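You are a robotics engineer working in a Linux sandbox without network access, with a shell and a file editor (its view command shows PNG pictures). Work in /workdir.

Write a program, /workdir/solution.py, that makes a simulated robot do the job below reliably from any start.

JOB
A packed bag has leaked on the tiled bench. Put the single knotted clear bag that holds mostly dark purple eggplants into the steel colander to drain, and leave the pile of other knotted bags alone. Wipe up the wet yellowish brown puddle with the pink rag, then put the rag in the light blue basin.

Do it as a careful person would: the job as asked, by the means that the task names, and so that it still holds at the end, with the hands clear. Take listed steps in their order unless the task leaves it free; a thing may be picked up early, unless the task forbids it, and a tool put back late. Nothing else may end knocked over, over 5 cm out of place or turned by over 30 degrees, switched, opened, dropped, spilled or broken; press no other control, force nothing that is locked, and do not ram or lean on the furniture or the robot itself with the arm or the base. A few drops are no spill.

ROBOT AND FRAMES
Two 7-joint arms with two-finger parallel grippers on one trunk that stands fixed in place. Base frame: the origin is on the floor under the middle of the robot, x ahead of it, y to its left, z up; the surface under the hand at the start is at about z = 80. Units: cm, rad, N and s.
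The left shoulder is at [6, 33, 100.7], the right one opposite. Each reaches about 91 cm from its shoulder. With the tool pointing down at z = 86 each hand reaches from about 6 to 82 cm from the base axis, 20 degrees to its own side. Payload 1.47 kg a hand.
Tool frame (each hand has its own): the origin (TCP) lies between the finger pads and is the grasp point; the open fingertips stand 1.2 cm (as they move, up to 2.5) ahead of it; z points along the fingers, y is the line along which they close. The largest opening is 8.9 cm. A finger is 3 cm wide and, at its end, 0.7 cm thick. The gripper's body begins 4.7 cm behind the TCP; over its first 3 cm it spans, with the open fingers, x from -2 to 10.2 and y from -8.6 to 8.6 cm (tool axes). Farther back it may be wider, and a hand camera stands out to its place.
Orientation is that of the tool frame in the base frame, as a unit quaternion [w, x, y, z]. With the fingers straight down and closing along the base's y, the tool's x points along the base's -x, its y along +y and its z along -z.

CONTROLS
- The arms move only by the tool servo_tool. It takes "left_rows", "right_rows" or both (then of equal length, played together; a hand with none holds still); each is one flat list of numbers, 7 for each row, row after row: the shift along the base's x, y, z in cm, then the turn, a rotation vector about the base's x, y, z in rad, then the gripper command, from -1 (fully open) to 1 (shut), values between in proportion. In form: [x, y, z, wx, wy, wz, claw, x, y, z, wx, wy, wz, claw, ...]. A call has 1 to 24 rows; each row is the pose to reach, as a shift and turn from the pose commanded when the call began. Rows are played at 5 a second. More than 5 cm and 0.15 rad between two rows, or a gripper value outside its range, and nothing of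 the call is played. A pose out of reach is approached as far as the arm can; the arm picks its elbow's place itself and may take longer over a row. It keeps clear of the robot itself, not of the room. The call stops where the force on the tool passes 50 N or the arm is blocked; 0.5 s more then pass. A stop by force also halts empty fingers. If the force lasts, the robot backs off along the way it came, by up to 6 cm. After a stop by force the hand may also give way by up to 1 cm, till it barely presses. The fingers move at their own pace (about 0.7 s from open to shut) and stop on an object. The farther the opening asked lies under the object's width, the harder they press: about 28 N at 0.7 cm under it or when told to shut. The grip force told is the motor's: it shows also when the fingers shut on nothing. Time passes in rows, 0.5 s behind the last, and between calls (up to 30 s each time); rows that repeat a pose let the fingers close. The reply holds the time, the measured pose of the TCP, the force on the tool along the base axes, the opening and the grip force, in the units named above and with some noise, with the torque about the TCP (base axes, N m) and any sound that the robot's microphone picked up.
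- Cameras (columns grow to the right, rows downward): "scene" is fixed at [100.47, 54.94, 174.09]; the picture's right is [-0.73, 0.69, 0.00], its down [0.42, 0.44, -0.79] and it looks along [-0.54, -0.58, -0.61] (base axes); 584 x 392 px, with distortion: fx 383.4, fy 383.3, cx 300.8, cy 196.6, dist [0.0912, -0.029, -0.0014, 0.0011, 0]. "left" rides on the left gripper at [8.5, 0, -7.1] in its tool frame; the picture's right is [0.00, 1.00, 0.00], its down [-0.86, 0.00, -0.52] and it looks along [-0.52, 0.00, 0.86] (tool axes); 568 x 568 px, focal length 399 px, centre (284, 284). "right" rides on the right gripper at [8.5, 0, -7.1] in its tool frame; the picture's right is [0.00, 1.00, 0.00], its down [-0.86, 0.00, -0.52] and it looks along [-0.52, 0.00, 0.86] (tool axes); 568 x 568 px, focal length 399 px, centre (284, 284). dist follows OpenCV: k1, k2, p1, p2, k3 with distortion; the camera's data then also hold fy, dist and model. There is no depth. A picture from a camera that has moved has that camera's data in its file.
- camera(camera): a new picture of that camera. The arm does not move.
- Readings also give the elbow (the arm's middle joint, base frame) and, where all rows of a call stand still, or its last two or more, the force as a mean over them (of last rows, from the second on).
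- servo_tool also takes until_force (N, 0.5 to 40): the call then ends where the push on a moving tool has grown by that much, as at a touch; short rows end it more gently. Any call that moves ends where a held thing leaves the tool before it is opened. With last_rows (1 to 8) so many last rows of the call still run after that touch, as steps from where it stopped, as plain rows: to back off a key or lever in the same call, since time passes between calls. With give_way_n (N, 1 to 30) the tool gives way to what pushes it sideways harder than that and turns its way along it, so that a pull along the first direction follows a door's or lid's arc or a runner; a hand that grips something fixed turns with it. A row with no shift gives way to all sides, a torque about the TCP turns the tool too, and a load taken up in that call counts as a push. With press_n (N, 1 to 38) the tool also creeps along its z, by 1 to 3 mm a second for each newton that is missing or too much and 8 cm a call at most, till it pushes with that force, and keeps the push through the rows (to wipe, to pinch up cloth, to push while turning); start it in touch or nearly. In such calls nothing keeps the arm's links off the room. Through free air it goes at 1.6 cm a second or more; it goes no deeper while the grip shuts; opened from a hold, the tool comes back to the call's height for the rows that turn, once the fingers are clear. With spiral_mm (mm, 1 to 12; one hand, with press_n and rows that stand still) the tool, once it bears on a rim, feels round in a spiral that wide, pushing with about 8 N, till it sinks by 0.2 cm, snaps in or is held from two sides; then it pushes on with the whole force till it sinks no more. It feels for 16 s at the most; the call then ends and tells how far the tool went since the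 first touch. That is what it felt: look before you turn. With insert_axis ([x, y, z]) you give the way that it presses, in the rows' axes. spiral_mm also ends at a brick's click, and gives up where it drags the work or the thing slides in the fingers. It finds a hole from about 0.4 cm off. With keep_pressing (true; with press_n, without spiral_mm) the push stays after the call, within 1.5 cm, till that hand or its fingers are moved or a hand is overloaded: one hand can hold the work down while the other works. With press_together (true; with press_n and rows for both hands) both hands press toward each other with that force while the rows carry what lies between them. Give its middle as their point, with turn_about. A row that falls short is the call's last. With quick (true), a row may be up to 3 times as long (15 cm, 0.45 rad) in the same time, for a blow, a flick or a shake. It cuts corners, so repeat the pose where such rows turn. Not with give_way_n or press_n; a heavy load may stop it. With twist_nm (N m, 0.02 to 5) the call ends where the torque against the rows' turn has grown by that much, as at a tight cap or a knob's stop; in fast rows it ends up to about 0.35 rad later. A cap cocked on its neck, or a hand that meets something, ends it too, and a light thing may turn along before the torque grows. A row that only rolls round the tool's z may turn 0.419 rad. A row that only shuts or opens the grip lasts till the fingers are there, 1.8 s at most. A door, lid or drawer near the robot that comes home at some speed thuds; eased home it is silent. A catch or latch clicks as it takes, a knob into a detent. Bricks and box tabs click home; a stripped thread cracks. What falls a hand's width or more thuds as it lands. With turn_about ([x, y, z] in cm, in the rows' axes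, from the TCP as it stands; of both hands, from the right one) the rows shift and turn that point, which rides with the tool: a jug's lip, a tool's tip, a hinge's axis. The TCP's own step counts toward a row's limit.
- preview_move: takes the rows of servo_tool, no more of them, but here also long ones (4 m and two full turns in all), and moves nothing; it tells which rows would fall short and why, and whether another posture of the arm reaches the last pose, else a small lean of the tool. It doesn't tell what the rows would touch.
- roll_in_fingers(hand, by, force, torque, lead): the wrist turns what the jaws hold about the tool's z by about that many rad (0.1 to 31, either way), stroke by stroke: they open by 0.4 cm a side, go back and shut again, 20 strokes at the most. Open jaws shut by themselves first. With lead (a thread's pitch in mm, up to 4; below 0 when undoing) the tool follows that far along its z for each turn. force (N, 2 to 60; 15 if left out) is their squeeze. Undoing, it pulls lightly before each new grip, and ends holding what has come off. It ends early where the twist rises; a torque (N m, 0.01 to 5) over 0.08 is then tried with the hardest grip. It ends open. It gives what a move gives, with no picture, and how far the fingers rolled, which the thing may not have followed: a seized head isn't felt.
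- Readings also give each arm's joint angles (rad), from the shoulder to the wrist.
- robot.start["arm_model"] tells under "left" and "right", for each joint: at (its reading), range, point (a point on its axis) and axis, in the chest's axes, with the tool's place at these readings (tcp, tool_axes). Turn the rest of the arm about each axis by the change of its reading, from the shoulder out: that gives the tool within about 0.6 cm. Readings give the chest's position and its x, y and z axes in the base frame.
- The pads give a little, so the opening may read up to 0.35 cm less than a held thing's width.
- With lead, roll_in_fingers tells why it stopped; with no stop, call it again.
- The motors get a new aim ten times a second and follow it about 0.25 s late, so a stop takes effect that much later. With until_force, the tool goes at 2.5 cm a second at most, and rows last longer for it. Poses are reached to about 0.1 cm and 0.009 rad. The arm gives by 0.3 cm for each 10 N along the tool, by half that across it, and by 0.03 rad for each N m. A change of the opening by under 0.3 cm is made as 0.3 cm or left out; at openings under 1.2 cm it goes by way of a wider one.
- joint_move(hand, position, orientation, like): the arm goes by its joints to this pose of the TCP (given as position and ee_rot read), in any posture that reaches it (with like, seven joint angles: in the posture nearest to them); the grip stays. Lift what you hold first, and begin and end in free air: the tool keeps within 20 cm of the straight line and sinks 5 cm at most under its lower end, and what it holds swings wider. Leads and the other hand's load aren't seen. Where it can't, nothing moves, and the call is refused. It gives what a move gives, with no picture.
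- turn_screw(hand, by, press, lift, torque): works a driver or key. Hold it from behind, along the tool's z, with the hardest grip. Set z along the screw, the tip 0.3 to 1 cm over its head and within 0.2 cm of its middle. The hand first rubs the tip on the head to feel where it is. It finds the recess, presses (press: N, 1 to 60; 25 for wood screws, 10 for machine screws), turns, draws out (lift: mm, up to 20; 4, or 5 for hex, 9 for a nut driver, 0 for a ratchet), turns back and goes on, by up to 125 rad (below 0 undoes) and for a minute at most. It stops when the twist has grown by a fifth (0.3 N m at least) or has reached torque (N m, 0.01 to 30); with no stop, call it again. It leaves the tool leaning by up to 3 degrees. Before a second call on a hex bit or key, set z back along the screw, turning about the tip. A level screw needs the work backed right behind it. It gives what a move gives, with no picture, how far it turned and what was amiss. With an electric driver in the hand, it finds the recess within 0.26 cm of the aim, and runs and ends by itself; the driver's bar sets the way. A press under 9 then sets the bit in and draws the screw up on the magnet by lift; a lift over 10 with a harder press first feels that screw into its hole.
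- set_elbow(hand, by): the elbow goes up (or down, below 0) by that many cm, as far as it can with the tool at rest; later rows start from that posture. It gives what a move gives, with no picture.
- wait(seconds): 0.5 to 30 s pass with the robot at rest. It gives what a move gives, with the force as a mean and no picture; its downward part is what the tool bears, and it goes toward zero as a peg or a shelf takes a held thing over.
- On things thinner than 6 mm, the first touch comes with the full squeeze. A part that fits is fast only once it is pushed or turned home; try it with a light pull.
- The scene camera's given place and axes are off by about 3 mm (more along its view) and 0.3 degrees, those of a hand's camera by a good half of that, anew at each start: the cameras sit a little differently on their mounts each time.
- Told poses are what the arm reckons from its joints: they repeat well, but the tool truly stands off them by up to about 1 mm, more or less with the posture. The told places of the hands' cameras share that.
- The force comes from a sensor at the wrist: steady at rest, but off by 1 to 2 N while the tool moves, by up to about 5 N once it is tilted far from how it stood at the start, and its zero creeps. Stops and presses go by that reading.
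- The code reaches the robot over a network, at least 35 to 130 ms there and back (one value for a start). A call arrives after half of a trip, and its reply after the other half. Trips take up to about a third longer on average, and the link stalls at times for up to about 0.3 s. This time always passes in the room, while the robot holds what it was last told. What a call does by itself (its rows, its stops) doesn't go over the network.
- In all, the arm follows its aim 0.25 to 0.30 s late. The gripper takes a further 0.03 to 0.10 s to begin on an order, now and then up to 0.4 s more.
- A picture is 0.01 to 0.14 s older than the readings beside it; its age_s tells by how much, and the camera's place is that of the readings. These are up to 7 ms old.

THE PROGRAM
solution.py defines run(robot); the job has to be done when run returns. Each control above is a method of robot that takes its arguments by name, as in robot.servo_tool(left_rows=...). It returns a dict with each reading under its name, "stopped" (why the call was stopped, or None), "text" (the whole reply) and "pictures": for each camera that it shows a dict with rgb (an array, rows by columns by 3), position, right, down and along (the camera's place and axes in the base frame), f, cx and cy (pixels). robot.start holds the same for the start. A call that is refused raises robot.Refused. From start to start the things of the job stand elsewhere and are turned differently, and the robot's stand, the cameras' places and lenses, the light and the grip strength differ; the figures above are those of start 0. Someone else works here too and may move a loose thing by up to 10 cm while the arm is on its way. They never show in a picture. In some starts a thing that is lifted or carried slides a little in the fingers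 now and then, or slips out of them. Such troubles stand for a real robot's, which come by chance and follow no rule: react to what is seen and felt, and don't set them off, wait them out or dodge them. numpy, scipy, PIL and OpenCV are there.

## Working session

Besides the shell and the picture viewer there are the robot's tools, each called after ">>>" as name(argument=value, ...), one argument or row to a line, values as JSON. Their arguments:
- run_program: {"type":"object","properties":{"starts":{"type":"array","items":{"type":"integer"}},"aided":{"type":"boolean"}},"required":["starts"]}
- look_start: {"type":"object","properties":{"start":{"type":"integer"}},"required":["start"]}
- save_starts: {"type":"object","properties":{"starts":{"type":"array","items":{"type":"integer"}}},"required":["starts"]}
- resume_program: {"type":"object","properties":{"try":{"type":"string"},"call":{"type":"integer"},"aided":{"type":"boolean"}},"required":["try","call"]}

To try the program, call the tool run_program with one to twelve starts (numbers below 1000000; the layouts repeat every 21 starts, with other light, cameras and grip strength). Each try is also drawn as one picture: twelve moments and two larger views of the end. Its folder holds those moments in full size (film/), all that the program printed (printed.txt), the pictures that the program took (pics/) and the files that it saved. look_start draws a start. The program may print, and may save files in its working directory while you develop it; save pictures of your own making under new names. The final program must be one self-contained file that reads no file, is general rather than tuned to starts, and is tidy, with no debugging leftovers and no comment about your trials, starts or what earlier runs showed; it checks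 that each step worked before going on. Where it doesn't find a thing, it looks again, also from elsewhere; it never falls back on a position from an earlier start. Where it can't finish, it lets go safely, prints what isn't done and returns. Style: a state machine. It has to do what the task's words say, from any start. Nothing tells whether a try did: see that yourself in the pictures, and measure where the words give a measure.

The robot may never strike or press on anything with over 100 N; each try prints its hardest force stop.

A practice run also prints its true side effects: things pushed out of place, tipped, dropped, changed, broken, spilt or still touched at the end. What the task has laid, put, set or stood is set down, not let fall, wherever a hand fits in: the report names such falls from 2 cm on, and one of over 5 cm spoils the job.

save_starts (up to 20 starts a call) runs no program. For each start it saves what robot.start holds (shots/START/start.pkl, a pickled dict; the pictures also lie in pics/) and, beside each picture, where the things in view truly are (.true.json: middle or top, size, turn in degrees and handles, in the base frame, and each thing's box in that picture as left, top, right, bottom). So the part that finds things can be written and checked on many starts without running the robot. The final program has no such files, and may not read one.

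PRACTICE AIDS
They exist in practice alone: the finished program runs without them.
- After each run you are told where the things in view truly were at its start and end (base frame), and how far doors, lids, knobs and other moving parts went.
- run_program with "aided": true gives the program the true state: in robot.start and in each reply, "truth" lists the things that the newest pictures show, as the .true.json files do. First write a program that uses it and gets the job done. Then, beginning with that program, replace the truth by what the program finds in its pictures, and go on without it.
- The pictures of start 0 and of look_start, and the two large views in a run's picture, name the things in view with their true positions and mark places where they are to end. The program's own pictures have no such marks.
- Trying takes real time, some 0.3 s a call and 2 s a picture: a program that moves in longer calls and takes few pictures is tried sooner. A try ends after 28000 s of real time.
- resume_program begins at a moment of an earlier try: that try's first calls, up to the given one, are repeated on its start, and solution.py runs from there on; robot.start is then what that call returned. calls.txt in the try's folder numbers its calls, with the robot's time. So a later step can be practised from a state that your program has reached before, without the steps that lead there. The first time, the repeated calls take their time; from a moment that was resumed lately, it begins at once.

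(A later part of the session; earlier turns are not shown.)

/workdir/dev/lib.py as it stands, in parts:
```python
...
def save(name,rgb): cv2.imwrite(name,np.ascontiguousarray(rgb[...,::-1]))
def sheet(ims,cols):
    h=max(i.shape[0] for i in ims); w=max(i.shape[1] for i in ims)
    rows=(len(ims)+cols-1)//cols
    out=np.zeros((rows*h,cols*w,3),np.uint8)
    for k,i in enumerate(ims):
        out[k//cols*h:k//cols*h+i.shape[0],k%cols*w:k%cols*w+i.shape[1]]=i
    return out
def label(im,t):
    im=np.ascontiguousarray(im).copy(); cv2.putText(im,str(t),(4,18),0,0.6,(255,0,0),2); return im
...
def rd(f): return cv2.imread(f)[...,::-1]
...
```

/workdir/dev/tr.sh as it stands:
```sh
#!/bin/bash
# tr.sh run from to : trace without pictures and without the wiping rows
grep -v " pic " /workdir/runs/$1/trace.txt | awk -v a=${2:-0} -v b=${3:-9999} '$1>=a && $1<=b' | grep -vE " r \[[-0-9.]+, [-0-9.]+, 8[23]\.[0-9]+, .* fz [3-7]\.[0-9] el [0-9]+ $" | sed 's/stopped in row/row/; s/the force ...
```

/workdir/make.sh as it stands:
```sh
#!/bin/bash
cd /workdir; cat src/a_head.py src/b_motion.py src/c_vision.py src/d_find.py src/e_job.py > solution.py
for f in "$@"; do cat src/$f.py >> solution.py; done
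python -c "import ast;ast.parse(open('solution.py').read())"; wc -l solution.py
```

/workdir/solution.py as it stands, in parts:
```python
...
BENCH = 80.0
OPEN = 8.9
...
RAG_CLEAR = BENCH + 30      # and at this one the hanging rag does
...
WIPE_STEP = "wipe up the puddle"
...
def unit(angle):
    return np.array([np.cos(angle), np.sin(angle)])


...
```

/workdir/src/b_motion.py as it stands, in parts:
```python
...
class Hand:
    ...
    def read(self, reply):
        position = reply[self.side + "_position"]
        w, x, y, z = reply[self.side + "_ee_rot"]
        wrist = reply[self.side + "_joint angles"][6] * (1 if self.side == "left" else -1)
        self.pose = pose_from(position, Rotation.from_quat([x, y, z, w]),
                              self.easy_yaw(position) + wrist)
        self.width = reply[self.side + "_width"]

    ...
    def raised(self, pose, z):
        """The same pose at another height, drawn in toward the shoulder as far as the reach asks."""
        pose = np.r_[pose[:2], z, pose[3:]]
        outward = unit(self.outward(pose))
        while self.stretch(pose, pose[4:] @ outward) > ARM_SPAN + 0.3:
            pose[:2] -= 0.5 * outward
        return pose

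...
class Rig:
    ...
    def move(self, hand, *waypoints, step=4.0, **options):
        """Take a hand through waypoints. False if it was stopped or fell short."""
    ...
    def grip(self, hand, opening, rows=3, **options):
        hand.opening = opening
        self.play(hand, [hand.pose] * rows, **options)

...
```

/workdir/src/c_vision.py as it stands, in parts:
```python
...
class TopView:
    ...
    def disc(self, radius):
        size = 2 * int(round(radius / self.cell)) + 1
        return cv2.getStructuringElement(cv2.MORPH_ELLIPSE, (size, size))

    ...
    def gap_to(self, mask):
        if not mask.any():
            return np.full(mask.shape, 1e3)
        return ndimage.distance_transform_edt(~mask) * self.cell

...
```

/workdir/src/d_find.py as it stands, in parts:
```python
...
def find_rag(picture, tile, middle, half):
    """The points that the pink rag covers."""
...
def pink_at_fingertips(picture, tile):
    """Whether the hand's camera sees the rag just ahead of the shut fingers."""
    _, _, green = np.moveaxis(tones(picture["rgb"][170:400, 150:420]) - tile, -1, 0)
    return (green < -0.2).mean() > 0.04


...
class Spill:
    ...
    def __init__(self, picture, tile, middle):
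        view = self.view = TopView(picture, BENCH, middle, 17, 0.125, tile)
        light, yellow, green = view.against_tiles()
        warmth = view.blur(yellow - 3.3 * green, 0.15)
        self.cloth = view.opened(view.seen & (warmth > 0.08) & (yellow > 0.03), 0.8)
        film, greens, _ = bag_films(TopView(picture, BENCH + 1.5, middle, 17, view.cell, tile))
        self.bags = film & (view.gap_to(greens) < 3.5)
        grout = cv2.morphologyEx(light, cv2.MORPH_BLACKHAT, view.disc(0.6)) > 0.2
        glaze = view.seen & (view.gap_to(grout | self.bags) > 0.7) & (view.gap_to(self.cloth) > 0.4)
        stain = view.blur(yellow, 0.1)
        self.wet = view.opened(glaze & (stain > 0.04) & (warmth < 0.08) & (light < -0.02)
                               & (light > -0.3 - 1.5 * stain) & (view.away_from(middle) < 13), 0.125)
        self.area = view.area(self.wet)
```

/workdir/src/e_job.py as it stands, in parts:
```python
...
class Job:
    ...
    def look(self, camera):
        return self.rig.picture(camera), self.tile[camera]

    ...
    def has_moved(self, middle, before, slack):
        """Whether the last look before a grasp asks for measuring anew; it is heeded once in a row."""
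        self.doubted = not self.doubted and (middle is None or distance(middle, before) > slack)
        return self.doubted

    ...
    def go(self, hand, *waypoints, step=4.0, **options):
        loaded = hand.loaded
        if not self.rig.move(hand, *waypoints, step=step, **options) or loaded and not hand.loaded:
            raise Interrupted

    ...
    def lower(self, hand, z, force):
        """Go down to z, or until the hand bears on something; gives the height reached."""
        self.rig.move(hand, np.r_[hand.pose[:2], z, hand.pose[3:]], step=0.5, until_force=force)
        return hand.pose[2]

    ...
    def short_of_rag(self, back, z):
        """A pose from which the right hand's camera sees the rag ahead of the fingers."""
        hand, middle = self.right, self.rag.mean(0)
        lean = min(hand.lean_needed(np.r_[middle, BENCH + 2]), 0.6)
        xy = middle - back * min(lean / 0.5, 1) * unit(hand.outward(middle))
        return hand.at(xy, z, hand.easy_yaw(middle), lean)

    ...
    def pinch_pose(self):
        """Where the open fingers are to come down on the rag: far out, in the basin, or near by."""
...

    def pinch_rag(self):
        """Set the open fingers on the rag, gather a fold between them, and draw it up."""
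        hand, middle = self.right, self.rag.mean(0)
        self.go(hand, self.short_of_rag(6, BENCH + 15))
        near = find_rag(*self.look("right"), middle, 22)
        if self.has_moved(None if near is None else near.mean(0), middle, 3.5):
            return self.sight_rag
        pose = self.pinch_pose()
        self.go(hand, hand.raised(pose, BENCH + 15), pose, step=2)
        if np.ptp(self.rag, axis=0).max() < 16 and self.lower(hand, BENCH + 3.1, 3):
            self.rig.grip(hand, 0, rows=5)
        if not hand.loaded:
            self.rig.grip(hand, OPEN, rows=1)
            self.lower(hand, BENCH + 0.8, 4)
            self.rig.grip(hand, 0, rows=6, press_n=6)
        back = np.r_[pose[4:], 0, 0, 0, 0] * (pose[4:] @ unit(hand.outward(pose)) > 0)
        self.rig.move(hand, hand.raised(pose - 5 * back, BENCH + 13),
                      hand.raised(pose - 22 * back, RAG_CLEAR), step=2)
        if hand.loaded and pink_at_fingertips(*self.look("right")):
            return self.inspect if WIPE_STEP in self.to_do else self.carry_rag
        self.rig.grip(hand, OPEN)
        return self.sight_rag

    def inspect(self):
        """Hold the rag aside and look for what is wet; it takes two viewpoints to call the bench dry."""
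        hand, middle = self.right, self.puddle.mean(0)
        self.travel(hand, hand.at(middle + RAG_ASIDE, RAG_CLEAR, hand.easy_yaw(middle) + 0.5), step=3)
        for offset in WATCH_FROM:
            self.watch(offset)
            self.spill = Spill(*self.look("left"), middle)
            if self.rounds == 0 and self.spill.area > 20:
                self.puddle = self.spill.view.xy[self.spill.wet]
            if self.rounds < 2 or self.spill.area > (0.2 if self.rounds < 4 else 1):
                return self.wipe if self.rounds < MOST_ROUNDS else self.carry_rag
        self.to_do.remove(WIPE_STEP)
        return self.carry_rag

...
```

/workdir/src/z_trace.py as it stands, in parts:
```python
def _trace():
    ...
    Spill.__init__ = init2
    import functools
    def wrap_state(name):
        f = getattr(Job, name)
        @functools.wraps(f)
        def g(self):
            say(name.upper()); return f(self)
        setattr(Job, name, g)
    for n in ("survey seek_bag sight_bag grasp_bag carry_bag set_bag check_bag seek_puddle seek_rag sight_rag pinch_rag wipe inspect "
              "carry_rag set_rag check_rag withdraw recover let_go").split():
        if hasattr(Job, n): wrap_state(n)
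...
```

```bash
cd /workdir && python - <<'EOF'
p='src/d_find.py'; s=open(p).read()
s=s.replace("view.disc(0.6)) > 0.2\n","view.disc(0.6)) > 0.25\n"); open(p,'w').write(s)
p='src/e_job.py'; s=open(p).read()
old=s[s.index("    def pinch_rag(self):"):s.index("    def inspect(self):")]
new='''    def pinch_rag(self):
        """Take a heaped rag between the fingers, or press them on a flat one and gather a fold."""
        hand, middle = self.right, self.rag.mean(0)
        self.go(hand, self.short_of_rag(6, BENCH + 15))
        near = find_rag(*self.look("right"), middle, 22)
        if self.has_moved(None if near is None else near.mean(0), middle, 3.5):
            return self.sight_rag
        pose = self.pinch_pose()
        self.go(hand, hand.raised(pose, BENCH + 15), pose, step=2)
        if np.ptp(self.rag, axis=0).max() < 16:
            self.lower(hand, BENCH + 3.1, 3)
            self.rig.grip(hand, 0, rows=5)
        if not hand.loaded:
            self.rig.grip(hand, OPEN, rows=1)
            self.lower(hand, BENCH + 0.8, 4)
            self.rig.grip(hand, 0, rows=6, press_n=6)
        return self.lift_rag

    def lift_rag(self):
        """Draw the rag up, a leaning hand back along its fingers, and make sure that it came along."""
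        hand = self.right
        outward = unit(hand.outward(hand.pose))
        back = np.r_[-max(0, hand.pose[4:] @ outward) * outward, 0, 0, 0, 0]
        self.rig.move(hand, hand.raised(hand.pose + 5 * back, BENCH + 13),
                      hand.raised(hand.pose + 22 * back, RAG_CLEAR), step=2)
        if hand.loaded and pink_at_fingertips(*self.look("right")):
            return self.inspect if WIPE_STEP in self.to_do else self.carry_rag
        self.rig.grip(hand, OPEN)
        return self.sight_rag

'''
s=s.replace(old,new); open(p,'w').write(s)
p='src/z_trace.py'; s=open(p).read()
s=s.replace("pinch_rag wipe","pinch_rag lift_rag wipe"); open(p,'w').write(s)
EOF
head -3 src/b_motion.py src/c_vision.py src/d_find.py | cat -A | cut -c1-60; ./make.sh z_trace; python -m pyflakes solution.py 2>&1 | head; python -m pycodestyle --max-line-length=110 solution.py 2>&1 | head
```

```text
==> src/b_motion.py <==$
# ----------------------------------------------------------
# A pose is [x, y, z, yaw, lean_x, lean_y]. The yaw is the b
# its fingers, counted without wrapping so that the wrist st
$
==> src/c_vision.py <==$
# ----------------------------------------------------------
$
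def project(picture, points):$
$
==> src/d_find.py <==$
@dataclass(frozen=True)$
class Bowl:$
    """A round vessel as the cameras know it."""$
945 solution.py
python3.13: No module named pyflakes
python3.13: No module named pycodestyle
```

>>> run_program(
  starts=[2,4,11,16],
  aided=true,
)

```text
start 2: the program ran to its end; ended at 240 s after 99 calls; force stops 0; side effects: none; picture: runs/013_start2/film.png
truly, at the start (base frame, cm): knotted bag middle [37.8, -19.9, 83.4], turned -89.0 degrees; colander middle [37.9, 5.6, 86.2], turned 117.0 degrees; pink rag middle [86.5, -62.9, 80.9], its own corners [[79.8, -59.3, 80.1], [80.3, -68.7, 80.1], [94.8, -65.4, 80.1], [93.6, -56.1, 80.1]], 46% lying open; small basin middle [33.7, -68.1, 86.0], turned 45.0 degrees; knotted bag middle [32.2, -27.0, 83.9], turned -82.0 degrees
truly, at the end (base frame, cm): knotted bag middle [38.1, 6.3, 84.6]; colander middle [37.9, 5.6, 86.2], turned 117.0 degrees; pink rag middle [33.8, -68.4, 82.6], its own corners [[28.3, -66.8, 82.1], [31.8, -70.3, 80.6], [37.7, -69.2, 81.1], [35.0, -68.4, 80.7]], 21% lying open; small basin middle [33.7, -68.1, 86.0], turned 45.0 degrees; dotted cloth middle [32.5, -69.8, 79.6], its own corners [[18.7, -72.7, 69.6], [32.3, -47.0, 80.1], [54.9, -69.1, 80.1], [31.0, -91.5, 80.1]], 79% lying open
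The job is done.

start 4: the program ran to its end; ended at 223 s after 105 calls; force stops 0; side effects: none; picture: runs/013_start4/film.png
truly, at the start (base frame, cm): knotted bag middle [37.8, -9.9, 83.4], turned -89.0 degrees; colander middle [45.0, 32.9, 86.2], turned -150.0 degrees; pink rag middle [86.5, -52.9, 80.9], its own corners [[79.8, -49.3, 80.1], [80.3, -58.7, 80.1], [94.8, -55.4, 80.1], [93.6, -46.1, 80.1]], 46% lying open; small basin middle [54.6, -43.9, 86.0], turned 88.0 degrees; knotted bag middle [32.2, -17.0, 83.9], turned -82.0 degrees
truly, at the end (base frame, cm): knotted bag middle [45.2, 33.0, 84.6]; colander middle [45.0, 32.9, 86.2], turned -150.0 degrees; pink rag middle [54.8, -43.2, 82.6], its own corners [[49.9, -46.5, 81.9], [51.9, -45.8, 80.6], [55.6, -40.4, 81.0], [53.4, -41.8, 80.6]], 19% lying open; small basin middle [54.6, -43.9, 86.0], turned 88.0 degrees; dotted cloth middle [54.6, -46.0, 80.5], its own corners [[39.3, -58.8, 80.1], [40.5, -29.9, 80.1], [70.6, -30.0, 80.1], [69.6, -62.0, 80.1]], 86% lying open
The job is done.

start 11: the program ran to its end; ended at 229 s after 98 calls; force stops 0; side effects: none; picture: runs/013_start11/film.png
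truly, at the start (base frame, cm): knotted bag middle [37.8, 5.1, 83.4], turned -89.0 degrees; colander middle [42.1, 42.1, 86.2], turned 82.0 degrees; pink rag middle [86.5, -37.9, 80.9], its own corners [[79.8, -34.4, 80.1], [80.3, -43.7, 80.1], [94.8, -40.4, 80.1], [93.6, -31.1, 80.1]], 46% lying open; small basin middle [37.2, -38.3, 86.0], turned 165.0 degrees; knotted bag middle [32.2, -2.0, 83.9], turned -82.0 degrees; dotted cloth middle [39.2, -38.8, 80.5], its own corners [[47.9, -56.8, 80.1], [20.2, -49.8, 78.4], [27.5, -19.5, 80.1], [58.3, -28.2, 80.1]], 84% lying open
truly, at the end (base frame, cm): knotted bag middle [41.9, 42.2, 84.6]; colander middle [42.1, 42.1, 86.2], turned 82.0 degrees; pink rag middle [38.3, -38.2, 82.5], its own corners [[32.8, -39.7, 81.6], [34.7, -41.3, 81.0], [41.7, -35.0, 82.0], [38.2, -34.9, 80.8]], 21% lying open; small basin middle [37.2, -38.3, 86.0], turned 165.0 degrees; dotted cloth middle [39.2, -38.8, 80.5], its own corners [[47.9, -56.8, 80.1], [20.2, -49.8, 78.4], [27.4, -19.5, 80.1], [58.3, -28.2, 80.1]], 84% lying open
The job is done.

start 16: the program ran to its end; ended at 209 s after 95 calls; force stops 0; side effects: none; picture: runs/013_start16/film.png
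truly, at the start (base frame, cm): knotted bag middle [37.8, -14.9, 83.4], turned -89.0 degrees; colander middle [40.9, 13.7, 86.2], turned 143.0 degrees; pink rag middle [86.5, -57.9, 80.9], its own corners [[79.8, -54.4, 80.1], [80.3, -63.7, 80.1], [94.8, -60.4, 80.1], [93.6, -51.1, 80.1]], 46% lying open; small basin middle [40.6, -58.5, 86.0], turned -144.0 degrees; knotted bag middle [32.2, -22.0, 83.9], turned -82.0 degrees
truly, at the end (base frame, cm): knotted bag middle [40.7, 14.4, 84.6]; colander middle [40.9, 13.7, 86.2], turned 143.0 degrees; pink rag middle [41.4, -60.2, 83.1], its own corners [[36.1, -59.6, 81.5], [39.0, -59.0, 80.5], [44.8, -59.6, 81.1], [42.9, -59.2, 80.6]], 20% lying open; small basin middle [40.6, -58.5, 86.0], turned -144.0 degrees; dotted cloth middle [42.3, -57.2, 80.5], its own corners [[61.7, -61.5, 80.1], [38.6, -79.6, 80.1], [20.0, -54.5, 79.2], [45.5, -36.3, 80.1]], 86% lying open
The job is done.
```

```bash
cd /workdir; for s in 2 4 11 16; do echo == $s; grep -E "spill|^ *[0-9.]+ #[0-9]+ [A-Z_]+$" runs/013_start$s/trace.txt | awk '{printf "%s %s %s; ", $1,$3,$4}'; echo; done; cd dev; python - <<'EOF'
from lib import *
ims=[]
for s in (2,4,11,16):
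    fs=sorted(glob.glob(f'/workdir/runs/013_start{s}/spill_*.png'))
    row=[label(rd(f),f'{s} {f[-7:-4]}') for f in fs][:5]
    ims+=row+[np.zeros_like(row[0])]*(5-len(row))
save('/workdir/pics/t6.png',sheet(ims,5))
EOF
```

```text
== 2
0.0 SURVEY ; 0.0 SEEK_BAG ; 5.5 SIGHT_BAG ; 10.9 GRASP_BAG ; 27.0 CARRY_BAG ; 33.0 SET_BAG ; 42.9 CHECK_BAG ; 44.4 SEEK_RAG ; 48.6 SIGHT_RAG ; 51.9 PINCH_RAG ; 64.7 LIFT_RAG ; 68.7 INSPECT ; 76.1 spill 86.89; 76.1 WIPE ; 127.7 INSPECT ; 133.1 spill 53.95; 133.1 WIPE ; 204.4 INSPECT ; 209.7 spill 0.0; 211.3 spill 0.0; 211.3 CARRY_RAG ; 220.2 SET_RAG ; 235.8 CHECK_RAG ; 237.3 WITHDRAW ; 
== 4
0.0 SURVEY ; 0.0 SEEK_BAG ; 8.0 SIGHT_BAG ; 13.2 GRASP_BAG ; 27.2 CARRY_BAG ; 34.2 SET_BAG ; 42.9 CHECK_BAG ; 44.1 SEEK_RAG ; 48.4 SIGHT_RAG ; 51.7 PINCH_RAG ; 63.9 LIFT_RAG ; 67.7 INSPECT ; 74.7 spill 60.88; 74.7 WIPE ; 118.9 INSPECT ; 123.8 spill 0.0; 123.8 WIPE ; 165.2 INSPECT ; 170.7 spill 0.0; 172.9 spill 0.2; 172.9 WIPE ; 188.1 INSPECT ; 194.6 spill 0.0; 196.0 spill 0.12; 196.0 CARRY_RAG ; 203.0 SET_RAG ; 218.9 CHECK_RAG ; 220.3 WITHDRAW ; 
== 11
0.0 SURVEY ; 0.0 SEEK_BAG ; 7.8 SIGHT_BAG ; 13.4 GRASP_BAG ; 27.9 CARRY_BAG ; 34.4 SET_BAG ; 43.2 CHECK_BAG ; 44.4 SEEK_RAG ; 48.2 SIGHT_RAG ; 51.8 PINCH_RAG ; 67.2 LIFT_RAG ; 71.0 INSPECT ; 76.8 spill 86.7; 76.8 WIPE ; 127.4 INSPECT ; 133.7 spill 7.48; 133.7 WIPE ; 193.2 INSPECT ; 198.0 spill 0.0; 200.2 spill 0.0; 200.2 CARRY_RAG ; 209.3 SET_RAG ; 224.4 CHECK_RAG ; 225.8 WITHDRAW ; 
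== 16
0.0 SURVEY ; 0.0 SEEK_BAG ; 5.3 SIGHT_BAG ; 10.6 GRASP_BAG ; 25.1 CARRY_BAG ; 30.9 SET_BAG ; 40.5 CHECK_BAG ; 41.8 SEEK_RAG ; 45.6 SIGHT_RAG ; 48.7 PINCH_RAG ; 63.9 LIFT_RAG ; 67.8 INSPECT ; 74.4 spill 86.67; 74.4 WIPE ; 124.5 INSPECT ; 129.4 spill 0.0; 129.4 WIPE ; 176.4 INSPECT ; 181.2 spill 0.0; 182.6 spill 0.0; 182.6 CARRY_RAG ; 190.3 SET_RAG ; 205.4 CHECK_RAG ; 206.9 WITHDRAW ; 
```

View /workdir/pics/t6.png

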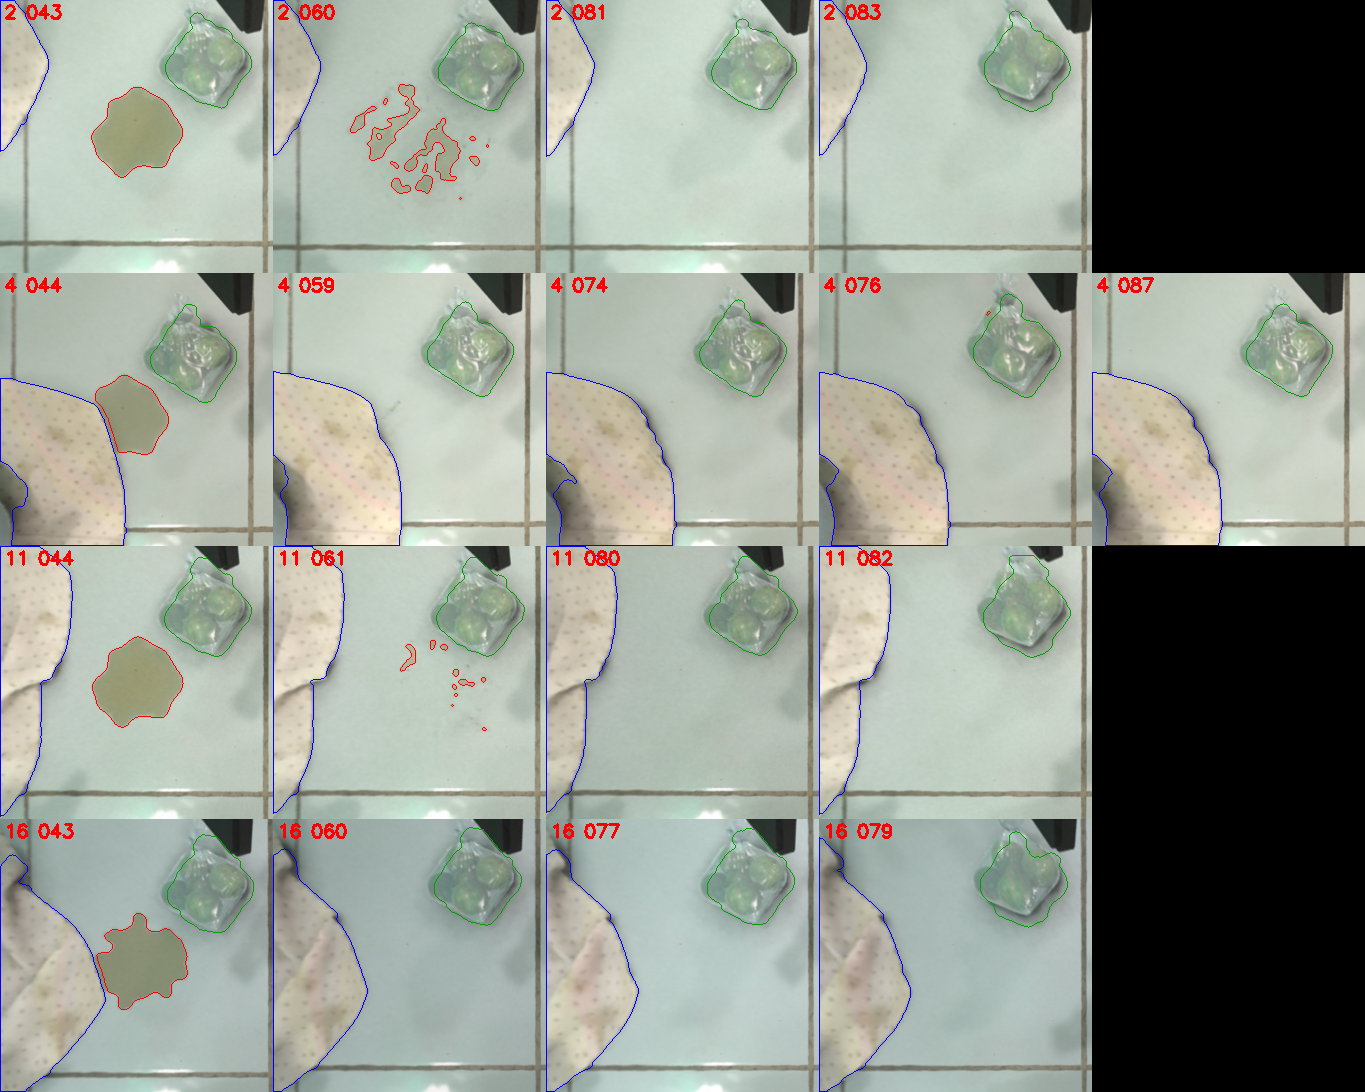

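View /workdir/runs/013_start4/film.png

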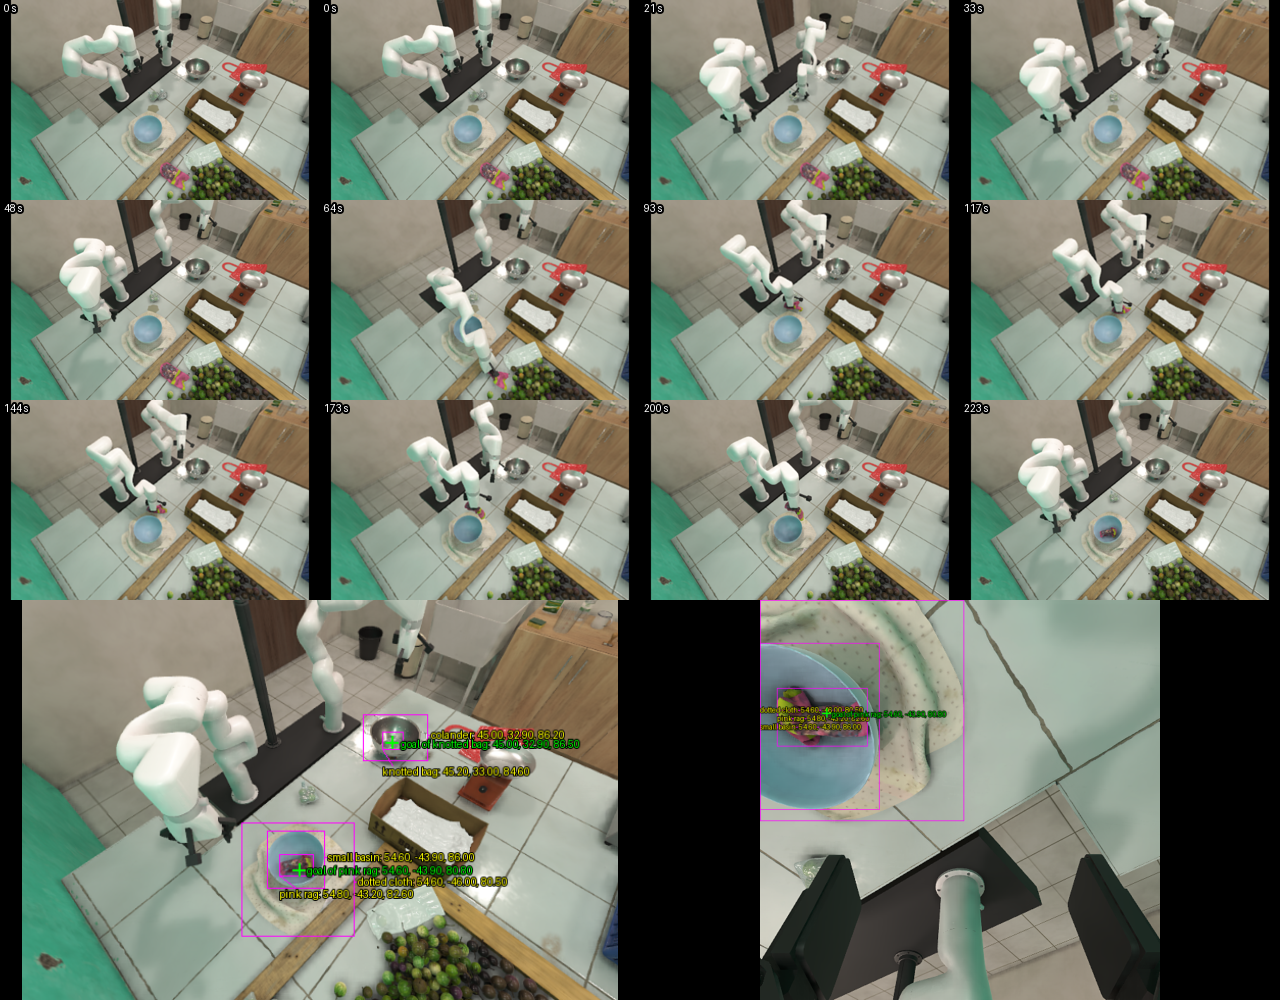

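```bash
cd /workdir && python - <<'EOF'
p='src/d_find.py'; s=open(p).read()
s=s.replace("""        glaze = view.seen & (view.gap_to(grout | self.bags) > 0.7) & (view.gap_to(self.cloth) > 0.4)
""","""        glaze = (view.seen & (view.gap_to(grout) > 0.7) & (view.gap_to(self.bags) > 1.2)
                 & (view.gap_to(self.cloth) > 0.4))
""")
s="\n\n"+s.lstrip("\n"); open(p,'w').write(s)
for p in ('src/c_vision.py',):
    s=open(p).read(); s="\n\n"+s.strip("\n")+"\n"; open(p,'w').write(s)
for p in ('src/b_motion.py','src/e_job.py','src/d_find.py'):
    s=open(p).read(); s="\n\n"+s.strip("\n")+"\n"; open(p,'w').write(s)
p='src/a_head.py'; s=open(p).read(); open(p,'w').write(s.strip("\n")+"\n")
EOF
./make.sh; grep -n -B3 -E "^# -----|^class Bowl|^@dataclass\(frozen" solution.py | head -40; cp solution.py dev/solution_v2.py; ./make.sh z_trace
dev/tr.sh 013_start2 44 135 | head -70
```

```text
900 solution.py
68-    return angle + period * np.round((to - angle) / period)
69-
70-
71:# ---------------------------------------------------------------------------------- motion
--
203-        return self.robot.camera(camera=camera)["pictures"][camera]
204-
205-
206:# ---------------------------------------------------------------------------------- vision
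--
323-    return tile
324-
325-
326:@dataclass(frozen=True)
327:class Bowl:
--
482-        self.area = view.area(self.wet)
483-
484-
485:# ---------------------------------------------------------------------------------- planning
--
530-    return room[cKDTree(room).query(np.array(path) @ axes)[1]]
531-
532-
533:# ---------------------------------------------------------------------------------- the job
948 solution.py
  44.4 #25    l [38.17, 5.65, 104.97, 1.41, -0.0, -0.0] w 8.86 g 0.1 fz 0.1 el 130 
  44.4 #26     find_bowl colander [38.   5.8]
  44.4 #27     bag_lies_in  True
  44.4 #27 SEEK_RAG
  48.6 #28    l [35.94, 41.96, 118.01, 3.43, -0.0, -0.0] w 8.86 g 0.0 fz 0.2 el 129 
  48.6 #29     find_rag  pts[ 86.  -62.2] [18.8 13.5]
  48.6 #29 SIGHT_RAG
  51.9 #30    r [72.82, -57.47, 106.01, 2.79, 0.56, -0.2] w 8.89 g 0.0 fz 0.1 el 125 
  51.9 #31     find_bowl basin [ 33.8 -67.6]
  51.9 #32     find_rag  pts[ 86.4 -62.8] [18.5 11.8]
  51.9 #32 PINCH_RAG
  54.5 #33    r [80.74, -60.7, 95.05, 2.79, 0.56, -0.21] w 8.89 g 0.0 fz -0.1 el 116 
  54.5 #34     find_rag  pts[ 86.2 -62.8] [19.  11.8]
  56.8 #35    r [84.07, -61.91, 86.0, 2.78, 0.64, -0.24] w 8.89 g 0.0 fz 0.3 el 110 
  58.4 #36    r [84.06, -61.91, 85.91, 2.78, 0.64, -0.24] w 8.89 g 0.1 fz 0.2 el 110 
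  61.2 #37    r [84.12, -61.92, 82.11, 2.79, 0.64, -0.24] w 8.89 g 0.0 fz 0.8 el 108 row 10 (right hand): touch
  64.7 #38 LIFT_RAG
  68.7 #39    r [69.63, -56.52, 109.06, 2.78, 0.64, -0.24] w 0.36 g 28.5 fz -0.1 el 128 
  68.7 #40     pink_at_fingertips  True
  68.7 #40 INSPECT
  72.0 #41    r [54.22, -45.8, 110.01, 3.56, 0.0, -0.0] w 0.36 g 28.0 fz 0.1 el 129 
  76.1 #42    l [38.78, -17.6, 105.83, 3.78, 0.46, -0.37] w 8.86 g 0.0 fz -1.4 el 130 
  76.1 #43     spill 86.89
  76.1 #43 WIPE
  78.2 #44    l [38.47, 0.12, 112.74, 3.88, 0.47, -0.53] w 8.86 g 0.2 fz -1.8 el 128 
  78.2 #45     find_bowl basin [ 34.1 -67.4]
  81.8 #46    r [40.67, -35.66, 86.94, 3.56, 0.0, -0.0] w 0.36 g 27.9 fz 0.0 el 129 
  84.6 #47    r [40.77, -35.73, 83.05, 3.56, 0.0, -0.0] w 0.36 g 27.4 fz 2.9 el 130 row 10 (right hand): touch
 127.7 #57    r [40.72, -35.77, 90.86, 3.56, 0.0, -0.0] w 0.36 g 27.9 fz -0.1 el 129 
 127.7 #57 INSPECT
 131.1 #58    r [53.77, -45.69, 109.94, 3.56, -0.0, -0.0] w 0.36 g 27.7 fz -0.3 el 130 
 133.1 #59    l [38.32, -17.54, 105.86, 3.78, 0.47, -0.37] w 8.86 g 0.1 fz -1.4 el 130 
 133.1 #60     spill 53.95
 133.1 #60 WIPE
```

>>> run_program(
  starts=[100,101,102,103,104,105,106,108,110,111,112,113],
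  aided=false,
)

```text
start 100: the program ran to its end; ended at 210 s after 95 calls; force stops 0; side effects: none; picture: runs/014_start100/film.png
truly, at the start (base frame, cm): knotted bag middle [37.8, -14.9, 83.4], turned -89.0 degrees; colander middle [40.9, 13.7, 86.2], turned 144.0 degrees; pink rag middle [86.5, -57.9, 80.9], its own corners [[79.8, -54.3, 80.1], [80.3, -63.7, 80.1], [94.8, -60.4, 80.1], [93.6, -51.1, 80.1]], 46% lying open; small basin middle [40.6, -58.5, 86.0], turned -144.0 degrees; knotted bag middle [32.2, -22.0, 83.9], turned -82.0 degrees; dotted cloth middle [42.3, -57.2, 80.5], its own corners [[61.8, -61.4, 80.1], [38.6, -79.6, 80.1], [20.0, -54.5, 79.2], [45.8, -35.5, 80.1]], 87% lying open
truly, at the end (base frame, cm): knotted bag middle [40.8, 14.4, 84.6]; colander middle [40.9, 13.7, 86.2], turned 144.0 degrees; pink rag middle [41.0, -58.6, 82.6], its own corners [[35.9, -58.6, 81.4], [38.8, -58.7, 80.6], [44.7, -58.5, 81.1], [44.9, -59.1, 81.3]], 23% lying open; small basin middle [40.6, -58.5, 86.0], turned -144.0 degrees; dotted cloth middle [42.3, -57.2, 80.5], its own corners [[61.8, -61.4, 80.1], [38.6, -79.6, 80.1], [20.0, -54.5, 79.2], [45.7, -36.1, 80.2]], 86% lying open
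The job is done.

start 101: the program ran to its end; ended at 213 s after 95 calls; force stops 0; side effects: none; picture: runs/014_start101/film.png
truly, at the start (base frame, cm): knotted bag middle [37.8, -14.9, 83.4], turned -89.0 degrees; colander middle [39.6, 22.4, 86.2], turned -166.0 degrees; pink rag middle [86.5, -57.9, 80.9], its own corners [[79.8, -54.3, 80.1], [80.3, -63.7, 80.1], [94.8, -60.4, 80.1], [93.6, -51.1, 80.1]], 46% lying open; small basin middle [41.2, -54.3, 86.0], turned 77.0 degrees; knotted bag middle [32.2, -22.0, 83.9], turned -82.0 degrees; dotted cloth middle [40.8, -56.4, 80.5], its own corners [[23.3, -65.9, 80.1], [29.0, -37.0, 80.1], [59.6, -43.8, 80.1], [52.4, -75.1, 80.1]], 86% lying open
truly, at the end (base frame, cm): knotted bag middle [39.4, 23.0, 84.6]; colander middle [39.6, 22.4, 86.2], turned -166.0 degrees; pink rag middle [41.6, -54.6, 82.7], its own corners [[36.4, -56.4, 81.7], [40.4, -56.7, 80.7], [43.8, -55.0, 80.5], [42.5, -53.6, 80.6]], 20% lying open; small basin middle [41.2, -54.3, 86.0], turned 77.0 degrees; dotted cloth middle [40.8, -56.4, 80.5], its own corners [[23.3, -65.9, 80.1], [29.2, -37.0, 80.1], [59.5, -43.5, 80.1], [52.4, -75.1, 80.1]], 86% lying open
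The job is done.

start 102: the program ran to its end; ended at 223 s after 96 calls; force stops 0; side effects: none; picture: runs/014_start102/film.png
truly, at the start (base frame, cm): knotted bag middle [37.8, -4.9, 83.4], turned -89.0 degrees; colander middle [38.2, 31.8, 86.2], turned -89.0 degrees; pink rag middle [86.5, -47.9, 80.9], its own corners [[79.8, -44.3, 80.1], [80.3, -53.7, 80.1], [94.8, -50.4, 80.1], [93.6, -41.1, 80.1]], 46% lying open; small basin middle [51.5, -49.7, 86.0], turned 159.0 degrees; knotted bag middle [32.2, -12.0, 83.9], turned -82.0 degrees; dotted cloth middle [53.3, -50.3, 80.6], its own corners [[60.4, -69.1, 80.1], [32.8, -59.5, 80.1], [43.5, -30.0, 80.1], [72.4, -41.7, 81.3]], 84% lying open
truly, at the end (base frame, cm): knotted bag middle [38.4, 31.4, 84.6]; colander middle [38.2, 31.8, 86.2], turned -89.0 degrees; pink rag middle [51.4, -49.1, 82.5], its own corners [[46.8, -52.7, 81.9], [48.5, -51.9, 80.9], [54.0, -48.4, 80.5], [52.8, -48.3, 80.5]], 17% lying open; small basin middle [51.5, -49.7, 86.0], turned 159.0 degrees; dotted cloth middle [53.3, -50.3, 80.6], its own corners [[60.4, -69.1, 80.1], [32.8, -59.5, 80.1], [43.5, -30.0, 80.1], [72.4, -41.7, 81.3]], 84% lying open
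The job is done.

start 103: the program ran to its end; ended at 221 s after 98 calls; force stops 0; side effects: none; picture: runs/014_start103/film.png
truly, at the start (base frame, cm): knotted bag middle [37.8, 5.1, 83.4], turned -89.0 degrees; colander middle [43.9, 46.6, 86.2], turned 100.0 degrees; pink rag middle [86.5, -37.9, 80.9], its own corners [[79.8, -34.4, 80.1], [80.3, -43.7, 80.1], [94.8, -40.4, 80.1], [93.6, -31.1, 80.1]], 46% lying open; small basin middle [52.1, -46.8, 86.0], turned -174.0 degrees; knotted bag middle [32.2, -2.0, 83.9], turned -82.0 degrees
truly, at the end (base frame, cm): knotted bag middle [43.7, 47.4, 84.6]; colander middle [43.9, 46.6, 86.2], turned 100.0 degrees; pink rag middle [53.0, -45.7, 82.7], its own corners [[48.6, -49.4, 81.2], [49.8, -49.0, 80.6], [53.5, -44.9, 80.6], [55.1, -43.5, 81.2]], 19% lying open; small basin middle [52.1, -46.8, 86.0], turned -174.0 degrees; dotted cloth middle [54.0, -46.6, 80.6], its own corners [[68.6, -59.9, 80.3], [39.7, -63.9, 80.1], [36.3, -32.8, 80.1], [68.1, -29.9, 80.1]], 84% lying open
The job is done.

start 104: the program ran to its end; ended at 217 s after 97 calls; force stops 0; side effects: none; picture: runs/014_start104/film.png
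truly, at the start (base frame, cm): knotted bag middle [37.8, -14.9, 83.4], turned -89.0 degrees; colander middle [48.6, 30.7, 86.2], turned 175.0 degrees; pink rag middle [86.5, -57.9, 80.9], its own corners [[79.8, -54.3, 80.1], [80.3, -63.7, 80.1], [94.8, -60.4, 80.1], [93.6, -51.1, 80.1]], 46% lying open; small basin middle [44.4, -55.5, 86.0], turned -8.0 degrees; knotted bag middle [32.2, -22.0, 83.9], turned -82.0 degrees
truly, at the end (base frame, cm): knotted bag middle [48.7, 30.8, 84.6]; colander middle [48.6, 30.7, 86.2], turned 175.0 degrees; pink rag middle [44.9, -55.5, 82.9], its own corners [[38.9, -56.5, 82.1], [41.6, -58.2, 80.9], [47.0, -55.7, 80.6], [45.5, -55.7, 80.6]], 18% lying open; small basin middle [44.4, -55.5, 86.0], turned -8.0 degrees; dotted cloth middle [42.2, -55.3, 80.4], its own corners [[31.1, -38.6, 80.1], [60.5, -41.9, 80.1], [56.5, -72.9, 80.1], [24.5, -68.4, 80.1]], 87% lying open
truly, parts that move: zero screw turns from -150 (shut) to 150 (open) degrees: 0 at the start, 0 to 0 on the way, 0 at the end
The job is done.

start 105: the program ran to its end; ended at 267 s after 120 calls; force stops 0; side effects: none; picture: runs/014_start105/film.png
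truly, at the start (base frame, cm): knotted bag middle [37.8, -4.9, 83.4], turned -89.0 degrees; colander middle [36.0, 27.8, 86.2], turned -16.0 degrees; pink rag middle [86.5, -47.9, 80.9], its own corners [[79.8, -44.4, 80.1], [80.3, -53.7, 80.1], [94.8, -50.4, 80.1], [93.6, -41.1, 80.1]], 46% lying open; small basin middle [48.1, -58.3, 86.0], turned -89.0 degrees; knotted bag middle [32.2, -12.0, 83.9], turned -82.0 degrees
truly, at the end (base frame, cm): knotted bag middle [36.1, 28.3, 84.6]; colander middle [36.0, 27.8, 86.2], turned -16.0 degrees; pink rag middle [48.1, -57.6, 82.6], its own corners [[43.0, -60.3, 81.9], [44.8, -58.8, 80.9], [50.9, -57.0, 80.7], [47.4, -56.9, 80.5]], 17% lying open; small basin middle [48.1, -58.3, 86.0], turned -89.0 degrees; dotted cloth middle [48.0, -56.3, 80.5], its own corners [[62.8, -42.8, 80.1], [64.0, -72.1, 80.1], [32.8, -72.9, 80.1], [32.5, -40.9, 80.1]], 85% lying open
The job is done.

start 106: the program ran to its end; ended at 214 s after 97 calls; force stops 0; side effects: none; picture: runs/014_start106/film.png
truly, at the start (base frame, cm): knotted bag middle [37.8, 5.1, 83.4], turned -89.0 degrees; colander middle [49.9, 49.3, 86.2], turned 77.0 degrees; pink rag middle [86.5, -37.9, 80.9], its own corners [[79.8, -34.4, 80.1], [80.3, -43.7, 80.1], [94.8, -40.4, 80.1], [93.6, -31.1, 80.1]], 46% lying open; small basin middle [41.6, -38.6, 86.0], turned -177.0 degrees; knotted bag middle [32.2, -2.0, 83.9], turned -82.0 degrees; dotted cloth middle [43.7, -38.4, 80.5], its own corners [[57.7, -52.8, 80.1], [28.3, -55.0, 80.1], [26.5, -23.7, 80.1], [58.6, -22.2, 80.1]], 86% lying open
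truly, at the end (base frame, cm): knotted bag middle [50.0, 49.4, 84.6]; colander middle [49.9, 49.3, 86.2], turned 77.0 degrees; pink rag middle [41.8, -37.1, 82.9], its own corners [[38.0, -40.1, 81.0], [39.7, -40.7, 80.5], [43.6, -36.7, 80.5], [41.5, -36.3, 80.6]], 21% lying open; small basin middle [41.6, -38.6, 86.0], turned -177.0 degrees; dotted cloth middle [43.7, -38.4, 80.5], its own corners [[57.7, -52.8, 80.1], [28.3, -55.0, 80.1], [26.5, -23.8, 80.1], [58.6, -22.2, 80.1]], 86% lying open
The job is done.

start 108: the program ran to its end; ended at 216 s after 96 calls; force stops 0; side effects: none; picture: runs/014_start108/film.png
truly, at the start (base frame, cm): knotted bag middle [37.8, -9.9, 83.4], turned -89.0 degrees; colander middle [45.3, 25.9, 86.2], turned 86.0 degrees; pink rag middle [86.5, -52.9, 80.9], its own corners [[79.8, -49.3, 80.1], [80.3, -58.7, 80.1], [94.8, -55.4, 80.1], [93.6, -46.1, 80.1]], 46% lying open; small basin middle [51.7, -49.1, 86.0], turned 116.0 degrees; knotted bag middle [32.2, -17.0, 83.9], turned -82.0 degrees
truly, at the end (base frame, cm): knotted bag middle [45.3, 26.3, 84.6]; colander middle [45.3, 25.9, 86.2], turned 86.0 degrees; pink rag middle [52.1, -49.9, 82.7], its own corners [[50.2, -53.0, 81.2], [50.9, -53.3, 81.1], [53.5, -50.1, 80.5], [56.1, -48.4, 81.2]], 19% lying open; small basin middle [51.7, -49.1, 86.0], turned 116.0 degrees; dotted cloth middle [52.6, -50.9, 80.6], its own corners [[44.9, -69.2, 80.1], [31.4, -43.3, 80.1], [59.5, -29.4, 80.1], [71.5, -58.3, 82.3]], 84% lying open
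The job is done.

start 110: the program ran to its end; ended at 216 s after 97 calls; force stops 0; side effects: none; picture: runs/014_start110/film.png
truly, at the start (base frame, cm): knotted bag middle [37.8, -14.9, 83.4], turned -89.0 degrees; colander middle [34.6, 18.2, 86.2], turned 72.0 degrees; pink rag middle [86.5, -57.9, 80.9], its own corners [[79.8, -54.3, 80.1], [80.3, -63.7, 80.1], [94.8, -60.4, 80.1], [93.6, -51.1, 80.1]], 46% lying open; small basin middle [39.2, -63.2, 86.0], turned -79.0 degrees; dotted cloth middle [38.7, -61.1, 80.5], its own corners [[50.8, -45.5, 80.1], [57.3, -74.0, 80.1], [26.7, -80.3, 80.1], [20.5, -48.4, 79.7]], 87% lying open; knotted bag middle [32.2, -22.0, 83.9], turned -82.0 degrees
truly, at the end (base frame, cm): knotted bag middle [34.4, 18.4, 84.6]; colander middle [34.6, 18.2, 86.2], turned 72.0 degrees; pink rag middle [39.6, -62.7, 82.6], its own corners [[33.5, -63.3, 82.1], [35.9, -64.8, 80.9], [42.6, -64.6, 80.9], [40.1, -62.3, 80.5]], 18% lying open; small basin middle [39.2, -63.2, 86.0], turned -79.0 degrees; dotted cloth middle [38.7, -61.1, 80.5], its own corners [[50.8, -45.5, 80.1], [57.3, -74.0, 80.1], [26.7, -80.3, 80.1], [20.5, -48.4, 79.7]], 87% lying open
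The job is done.

start 111: the program ran to its end; ended at 218 s after 100 calls; force stops 0; side effects: none; picture: runs/014_start111/film.png
truly, at the start (base frame, cm): knotted bag middle [37.8, -9.9, 83.4], turned -89.0 degrees; colander middle [41.1, 26.6, 86.2], turned -166.0 degrees; pink rag middle [86.5, -52.9, 80.9], its own corners [[79.8, -49.4, 80.1], [80.3, -58.7, 80.1], [94.8, -55.4, 80.1], [93.6, -46.1, 80.1]], 46% lying open; small basin middle [31.2, -58.5, 86.0], turned -77.0 degrees; knotted bag middle [32.2, -17.0, 83.9], turned -82.0 degrees
truly, at the end (base frame, cm): knotted bag middle [41.1, 27.5, 84.6]; colander middle [41.1, 26.6, 86.2], turned -166.0 degrees; pink rag middle [32.2, -57.2, 82.8], its own corners [[26.2, -56.5, 81.8], [28.9, -57.9, 80.6], [34.2, -58.4, 80.6], [31.2, -59.7, 81.1]], 18% lying open; small basin middle [31.2, -58.5, 86.0], turned -77.0 degrees; dotted cloth middle [30.8, -56.4, 79.5], its own corners [[41.6, -40.2, 80.1], [49.6, -68.7, 80.1], [18.9, -75.3, 80.1], [15.7, -44.7, 74.2]], 80% lying open
The job is done.

start 112: the program ran to its end; ended at 219 s after 96 calls; force stops 0; side effects: none; picture: runs/014_start112/film.png
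truly, at the start (base frame, cm): knotted bag middle [37.8, -19.9, 83.4], turned -89.0 degrees; colander middle [51.4, 25.8, 86.2], turned 7.0 degrees; pink rag middle [86.5, -62.9, 80.9], its own corners [[79.8, -59.3, 80.1], [80.3, -68.7, 80.1], [94.8, -65.4, 80.1], [93.6, -56.1, 80.1]], 46% lying open; small basin middle [43.1, -68.6, 86.0], turned 57.0 degrees; knotted bag middle [32.2, -27.0, 83.9], turned -82.0 degrees; dotted cloth middle [42.0, -70.4, 80.5], its own corners [[22.3, -73.0, 80.1], [37.7, -48.3, 80.1], [64.0, -65.2, 80.1], [46.1, -92.1, 80.1]], 86% lying open
truly, at the end (base frame, cm): knotted bag middle [51.8, 25.4, 84.6]; colander middle [51.4, 25.8, 86.2], turned 7.0 degrees; pink rag middle [43.2, -69.1, 82.4], its own corners [[37.1, -69.3, 82.5], [41.1, -69.3, 80.6], [45.9, -69.7, 80.6], [44.3, -68.2, 80.6]], 20% lying open; small basin middle [43.1, -68.6, 86.0], turned 57.0 degrees; dotted cloth middle [42.0, -70.4, 80.5], its own corners [[22.3, -73.0, 80.1], [37.7, -48.3, 80.1], [64.0, -65.2, 80.1], [46.1, -92.1, 80.1]], 86% lying open
truly, parts that move: zero screw turns from -150 (shut) to 150 (open) degrees: 0 at the start, 0 to 0 on the way, 0 at the end
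The job is done.

start 113: the program ran to its end; ended at 215 s after 95 calls; force stops 0; side effects: none; picture: runs/014_start113/film.png
truly, at the start (base frame, cm): knotted bag middle [37.8, -14.9, 83.4], turned -89.0 degrees; colander middle [42.5, 15.1, 86.2], turned 62.0 degrees; pink rag middle [86.5, -57.9, 80.9], its own corners [[79.8, -54.3, 80.1], [80.3, -63.7, 80.1], [94.8, -60.4, 80.1], [93.6, -51.1, 80.1]], 46% lying open; small basin middle [48.3, -54.8, 86.0], turned -167.0 degrees; knotted bag middle [32.2, -22.0, 83.9], turned -82.0 degrees; dotted cloth middle [50.4, -54.3, 80.5], its own corners [[66.5, -66.0, 80.1], [38.1, -73.2, 80.1], [30.9, -42.8, 80.1], [62.2, -35.8, 80.1]], 86% lying open
truly, at the end (base frame, cm): knotted bag middle [42.2, 16.0, 84.6]; colander middle [42.5, 15.1, 86.2], turned 62.0 degrees; pink rag middle [48.7, -54.5, 82.6], its own corners [[42.8, -58.4, 82.9], [47.2, -55.9, 80.5], [53.4, -52.9, 81.9], [51.3, -55.3, 80.5]], 20% lying open; small basin middle [48.3, -54.8, 86.0], turned -167.0 degrees; dotted cloth middle [50.8, -54.1, 80.3], its own corners [[66.5, -66.0, 80.1], [38.0, -73.2, 80.1], [30.9, -42.6, 80.1], [64.6, -35.7, 80.1]], 91% lying open
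The job is done.
```

```bash
cd /workdir
cat > dev/summ.sh <<'EOF'
#!/bin/bash
for d in /workdir/runs/$1_start*; do echo -n "${d##*/}: "; grep -E "spill|^ *[0-9.]+ #[0-9]+ [A-Z_]+$" $d/trace.txt | awk '{ if ($3=="spill") printf "(%s) ", $4; else printf "%s ", tolower($3)}' | sed 's/survey seek_bag sight_bag grasp_bag carry_bag set_bag check_bag seek_rag/BAG seek_rag/; s/seek_rag sight_rag pinch_rag lift_rag/RAG/; s/inspect //g; s/carry_rag set_rag check_rag withdraw/END/'; echo; done
EOF
chmod +x dev/summ.sh; dev/summ.sh 014; cd dev; python - <<'EOF'
from lib import *
ims=[]
for d in sorted(glob.glob('/workdir/runs/014_start*')):
    fs=sorted(glob.glob(d+'/spill_*.png'))
    ims+=[label(cv2.resize(rd(f),None,fx=.85,fy=.85,interpolation=cv2.INTER_AREA),f'{d[-3:]} {f[-7:-4]}') for f in (fs[1],fs[-2],fs[-1])]
save('/workdir/pics/t6.png',sheet(ims,6))
EOF
```

```text
014_start100: BAG RAG (85.52) wipe (0.0) wipe (0.0) (0.0) END 
014_start101: BAG RAG (79.92) wipe (0.0) wipe (0.0) (0.0) END 
014_start102: BAG RAG (84.89) wipe (44.56) wipe (0.0) (0.0) END 
014_start103: BAG RAG (89.02) wipe (1.61) wipe (0.0) (0.0) END 
014_start104: BAG RAG (83.88) wipe (0.0) wipe (0.0) (0.0) END 
014_start105: BAG RAG (90.56) wipe (5.12) wipe (1.33) wipe (0.25) wipe (0.0) (0.0) END 
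014_start106: BAG RAG (86.53) wipe (0.0) wipe (0.0) (0.0) END 
014_start108: BAG RAG (85.17) wipe (24.75) wipe (0.0) (0.0) END 
014_start110: BAG RAG (85.41) wipe (11.36) wipe (0.0) (0.0) END 
014_start111: BAG RAG (86.06) wipe (2.19) wipe (0.0) (0.0) END 
014_start112: BAG RAG (85.78) wipe (0.0) wipe (0.0) (0.0) END 
014_start113: BAG RAG (85.3) wipe (8.11) wipe (0.0) (0.0) END 
```

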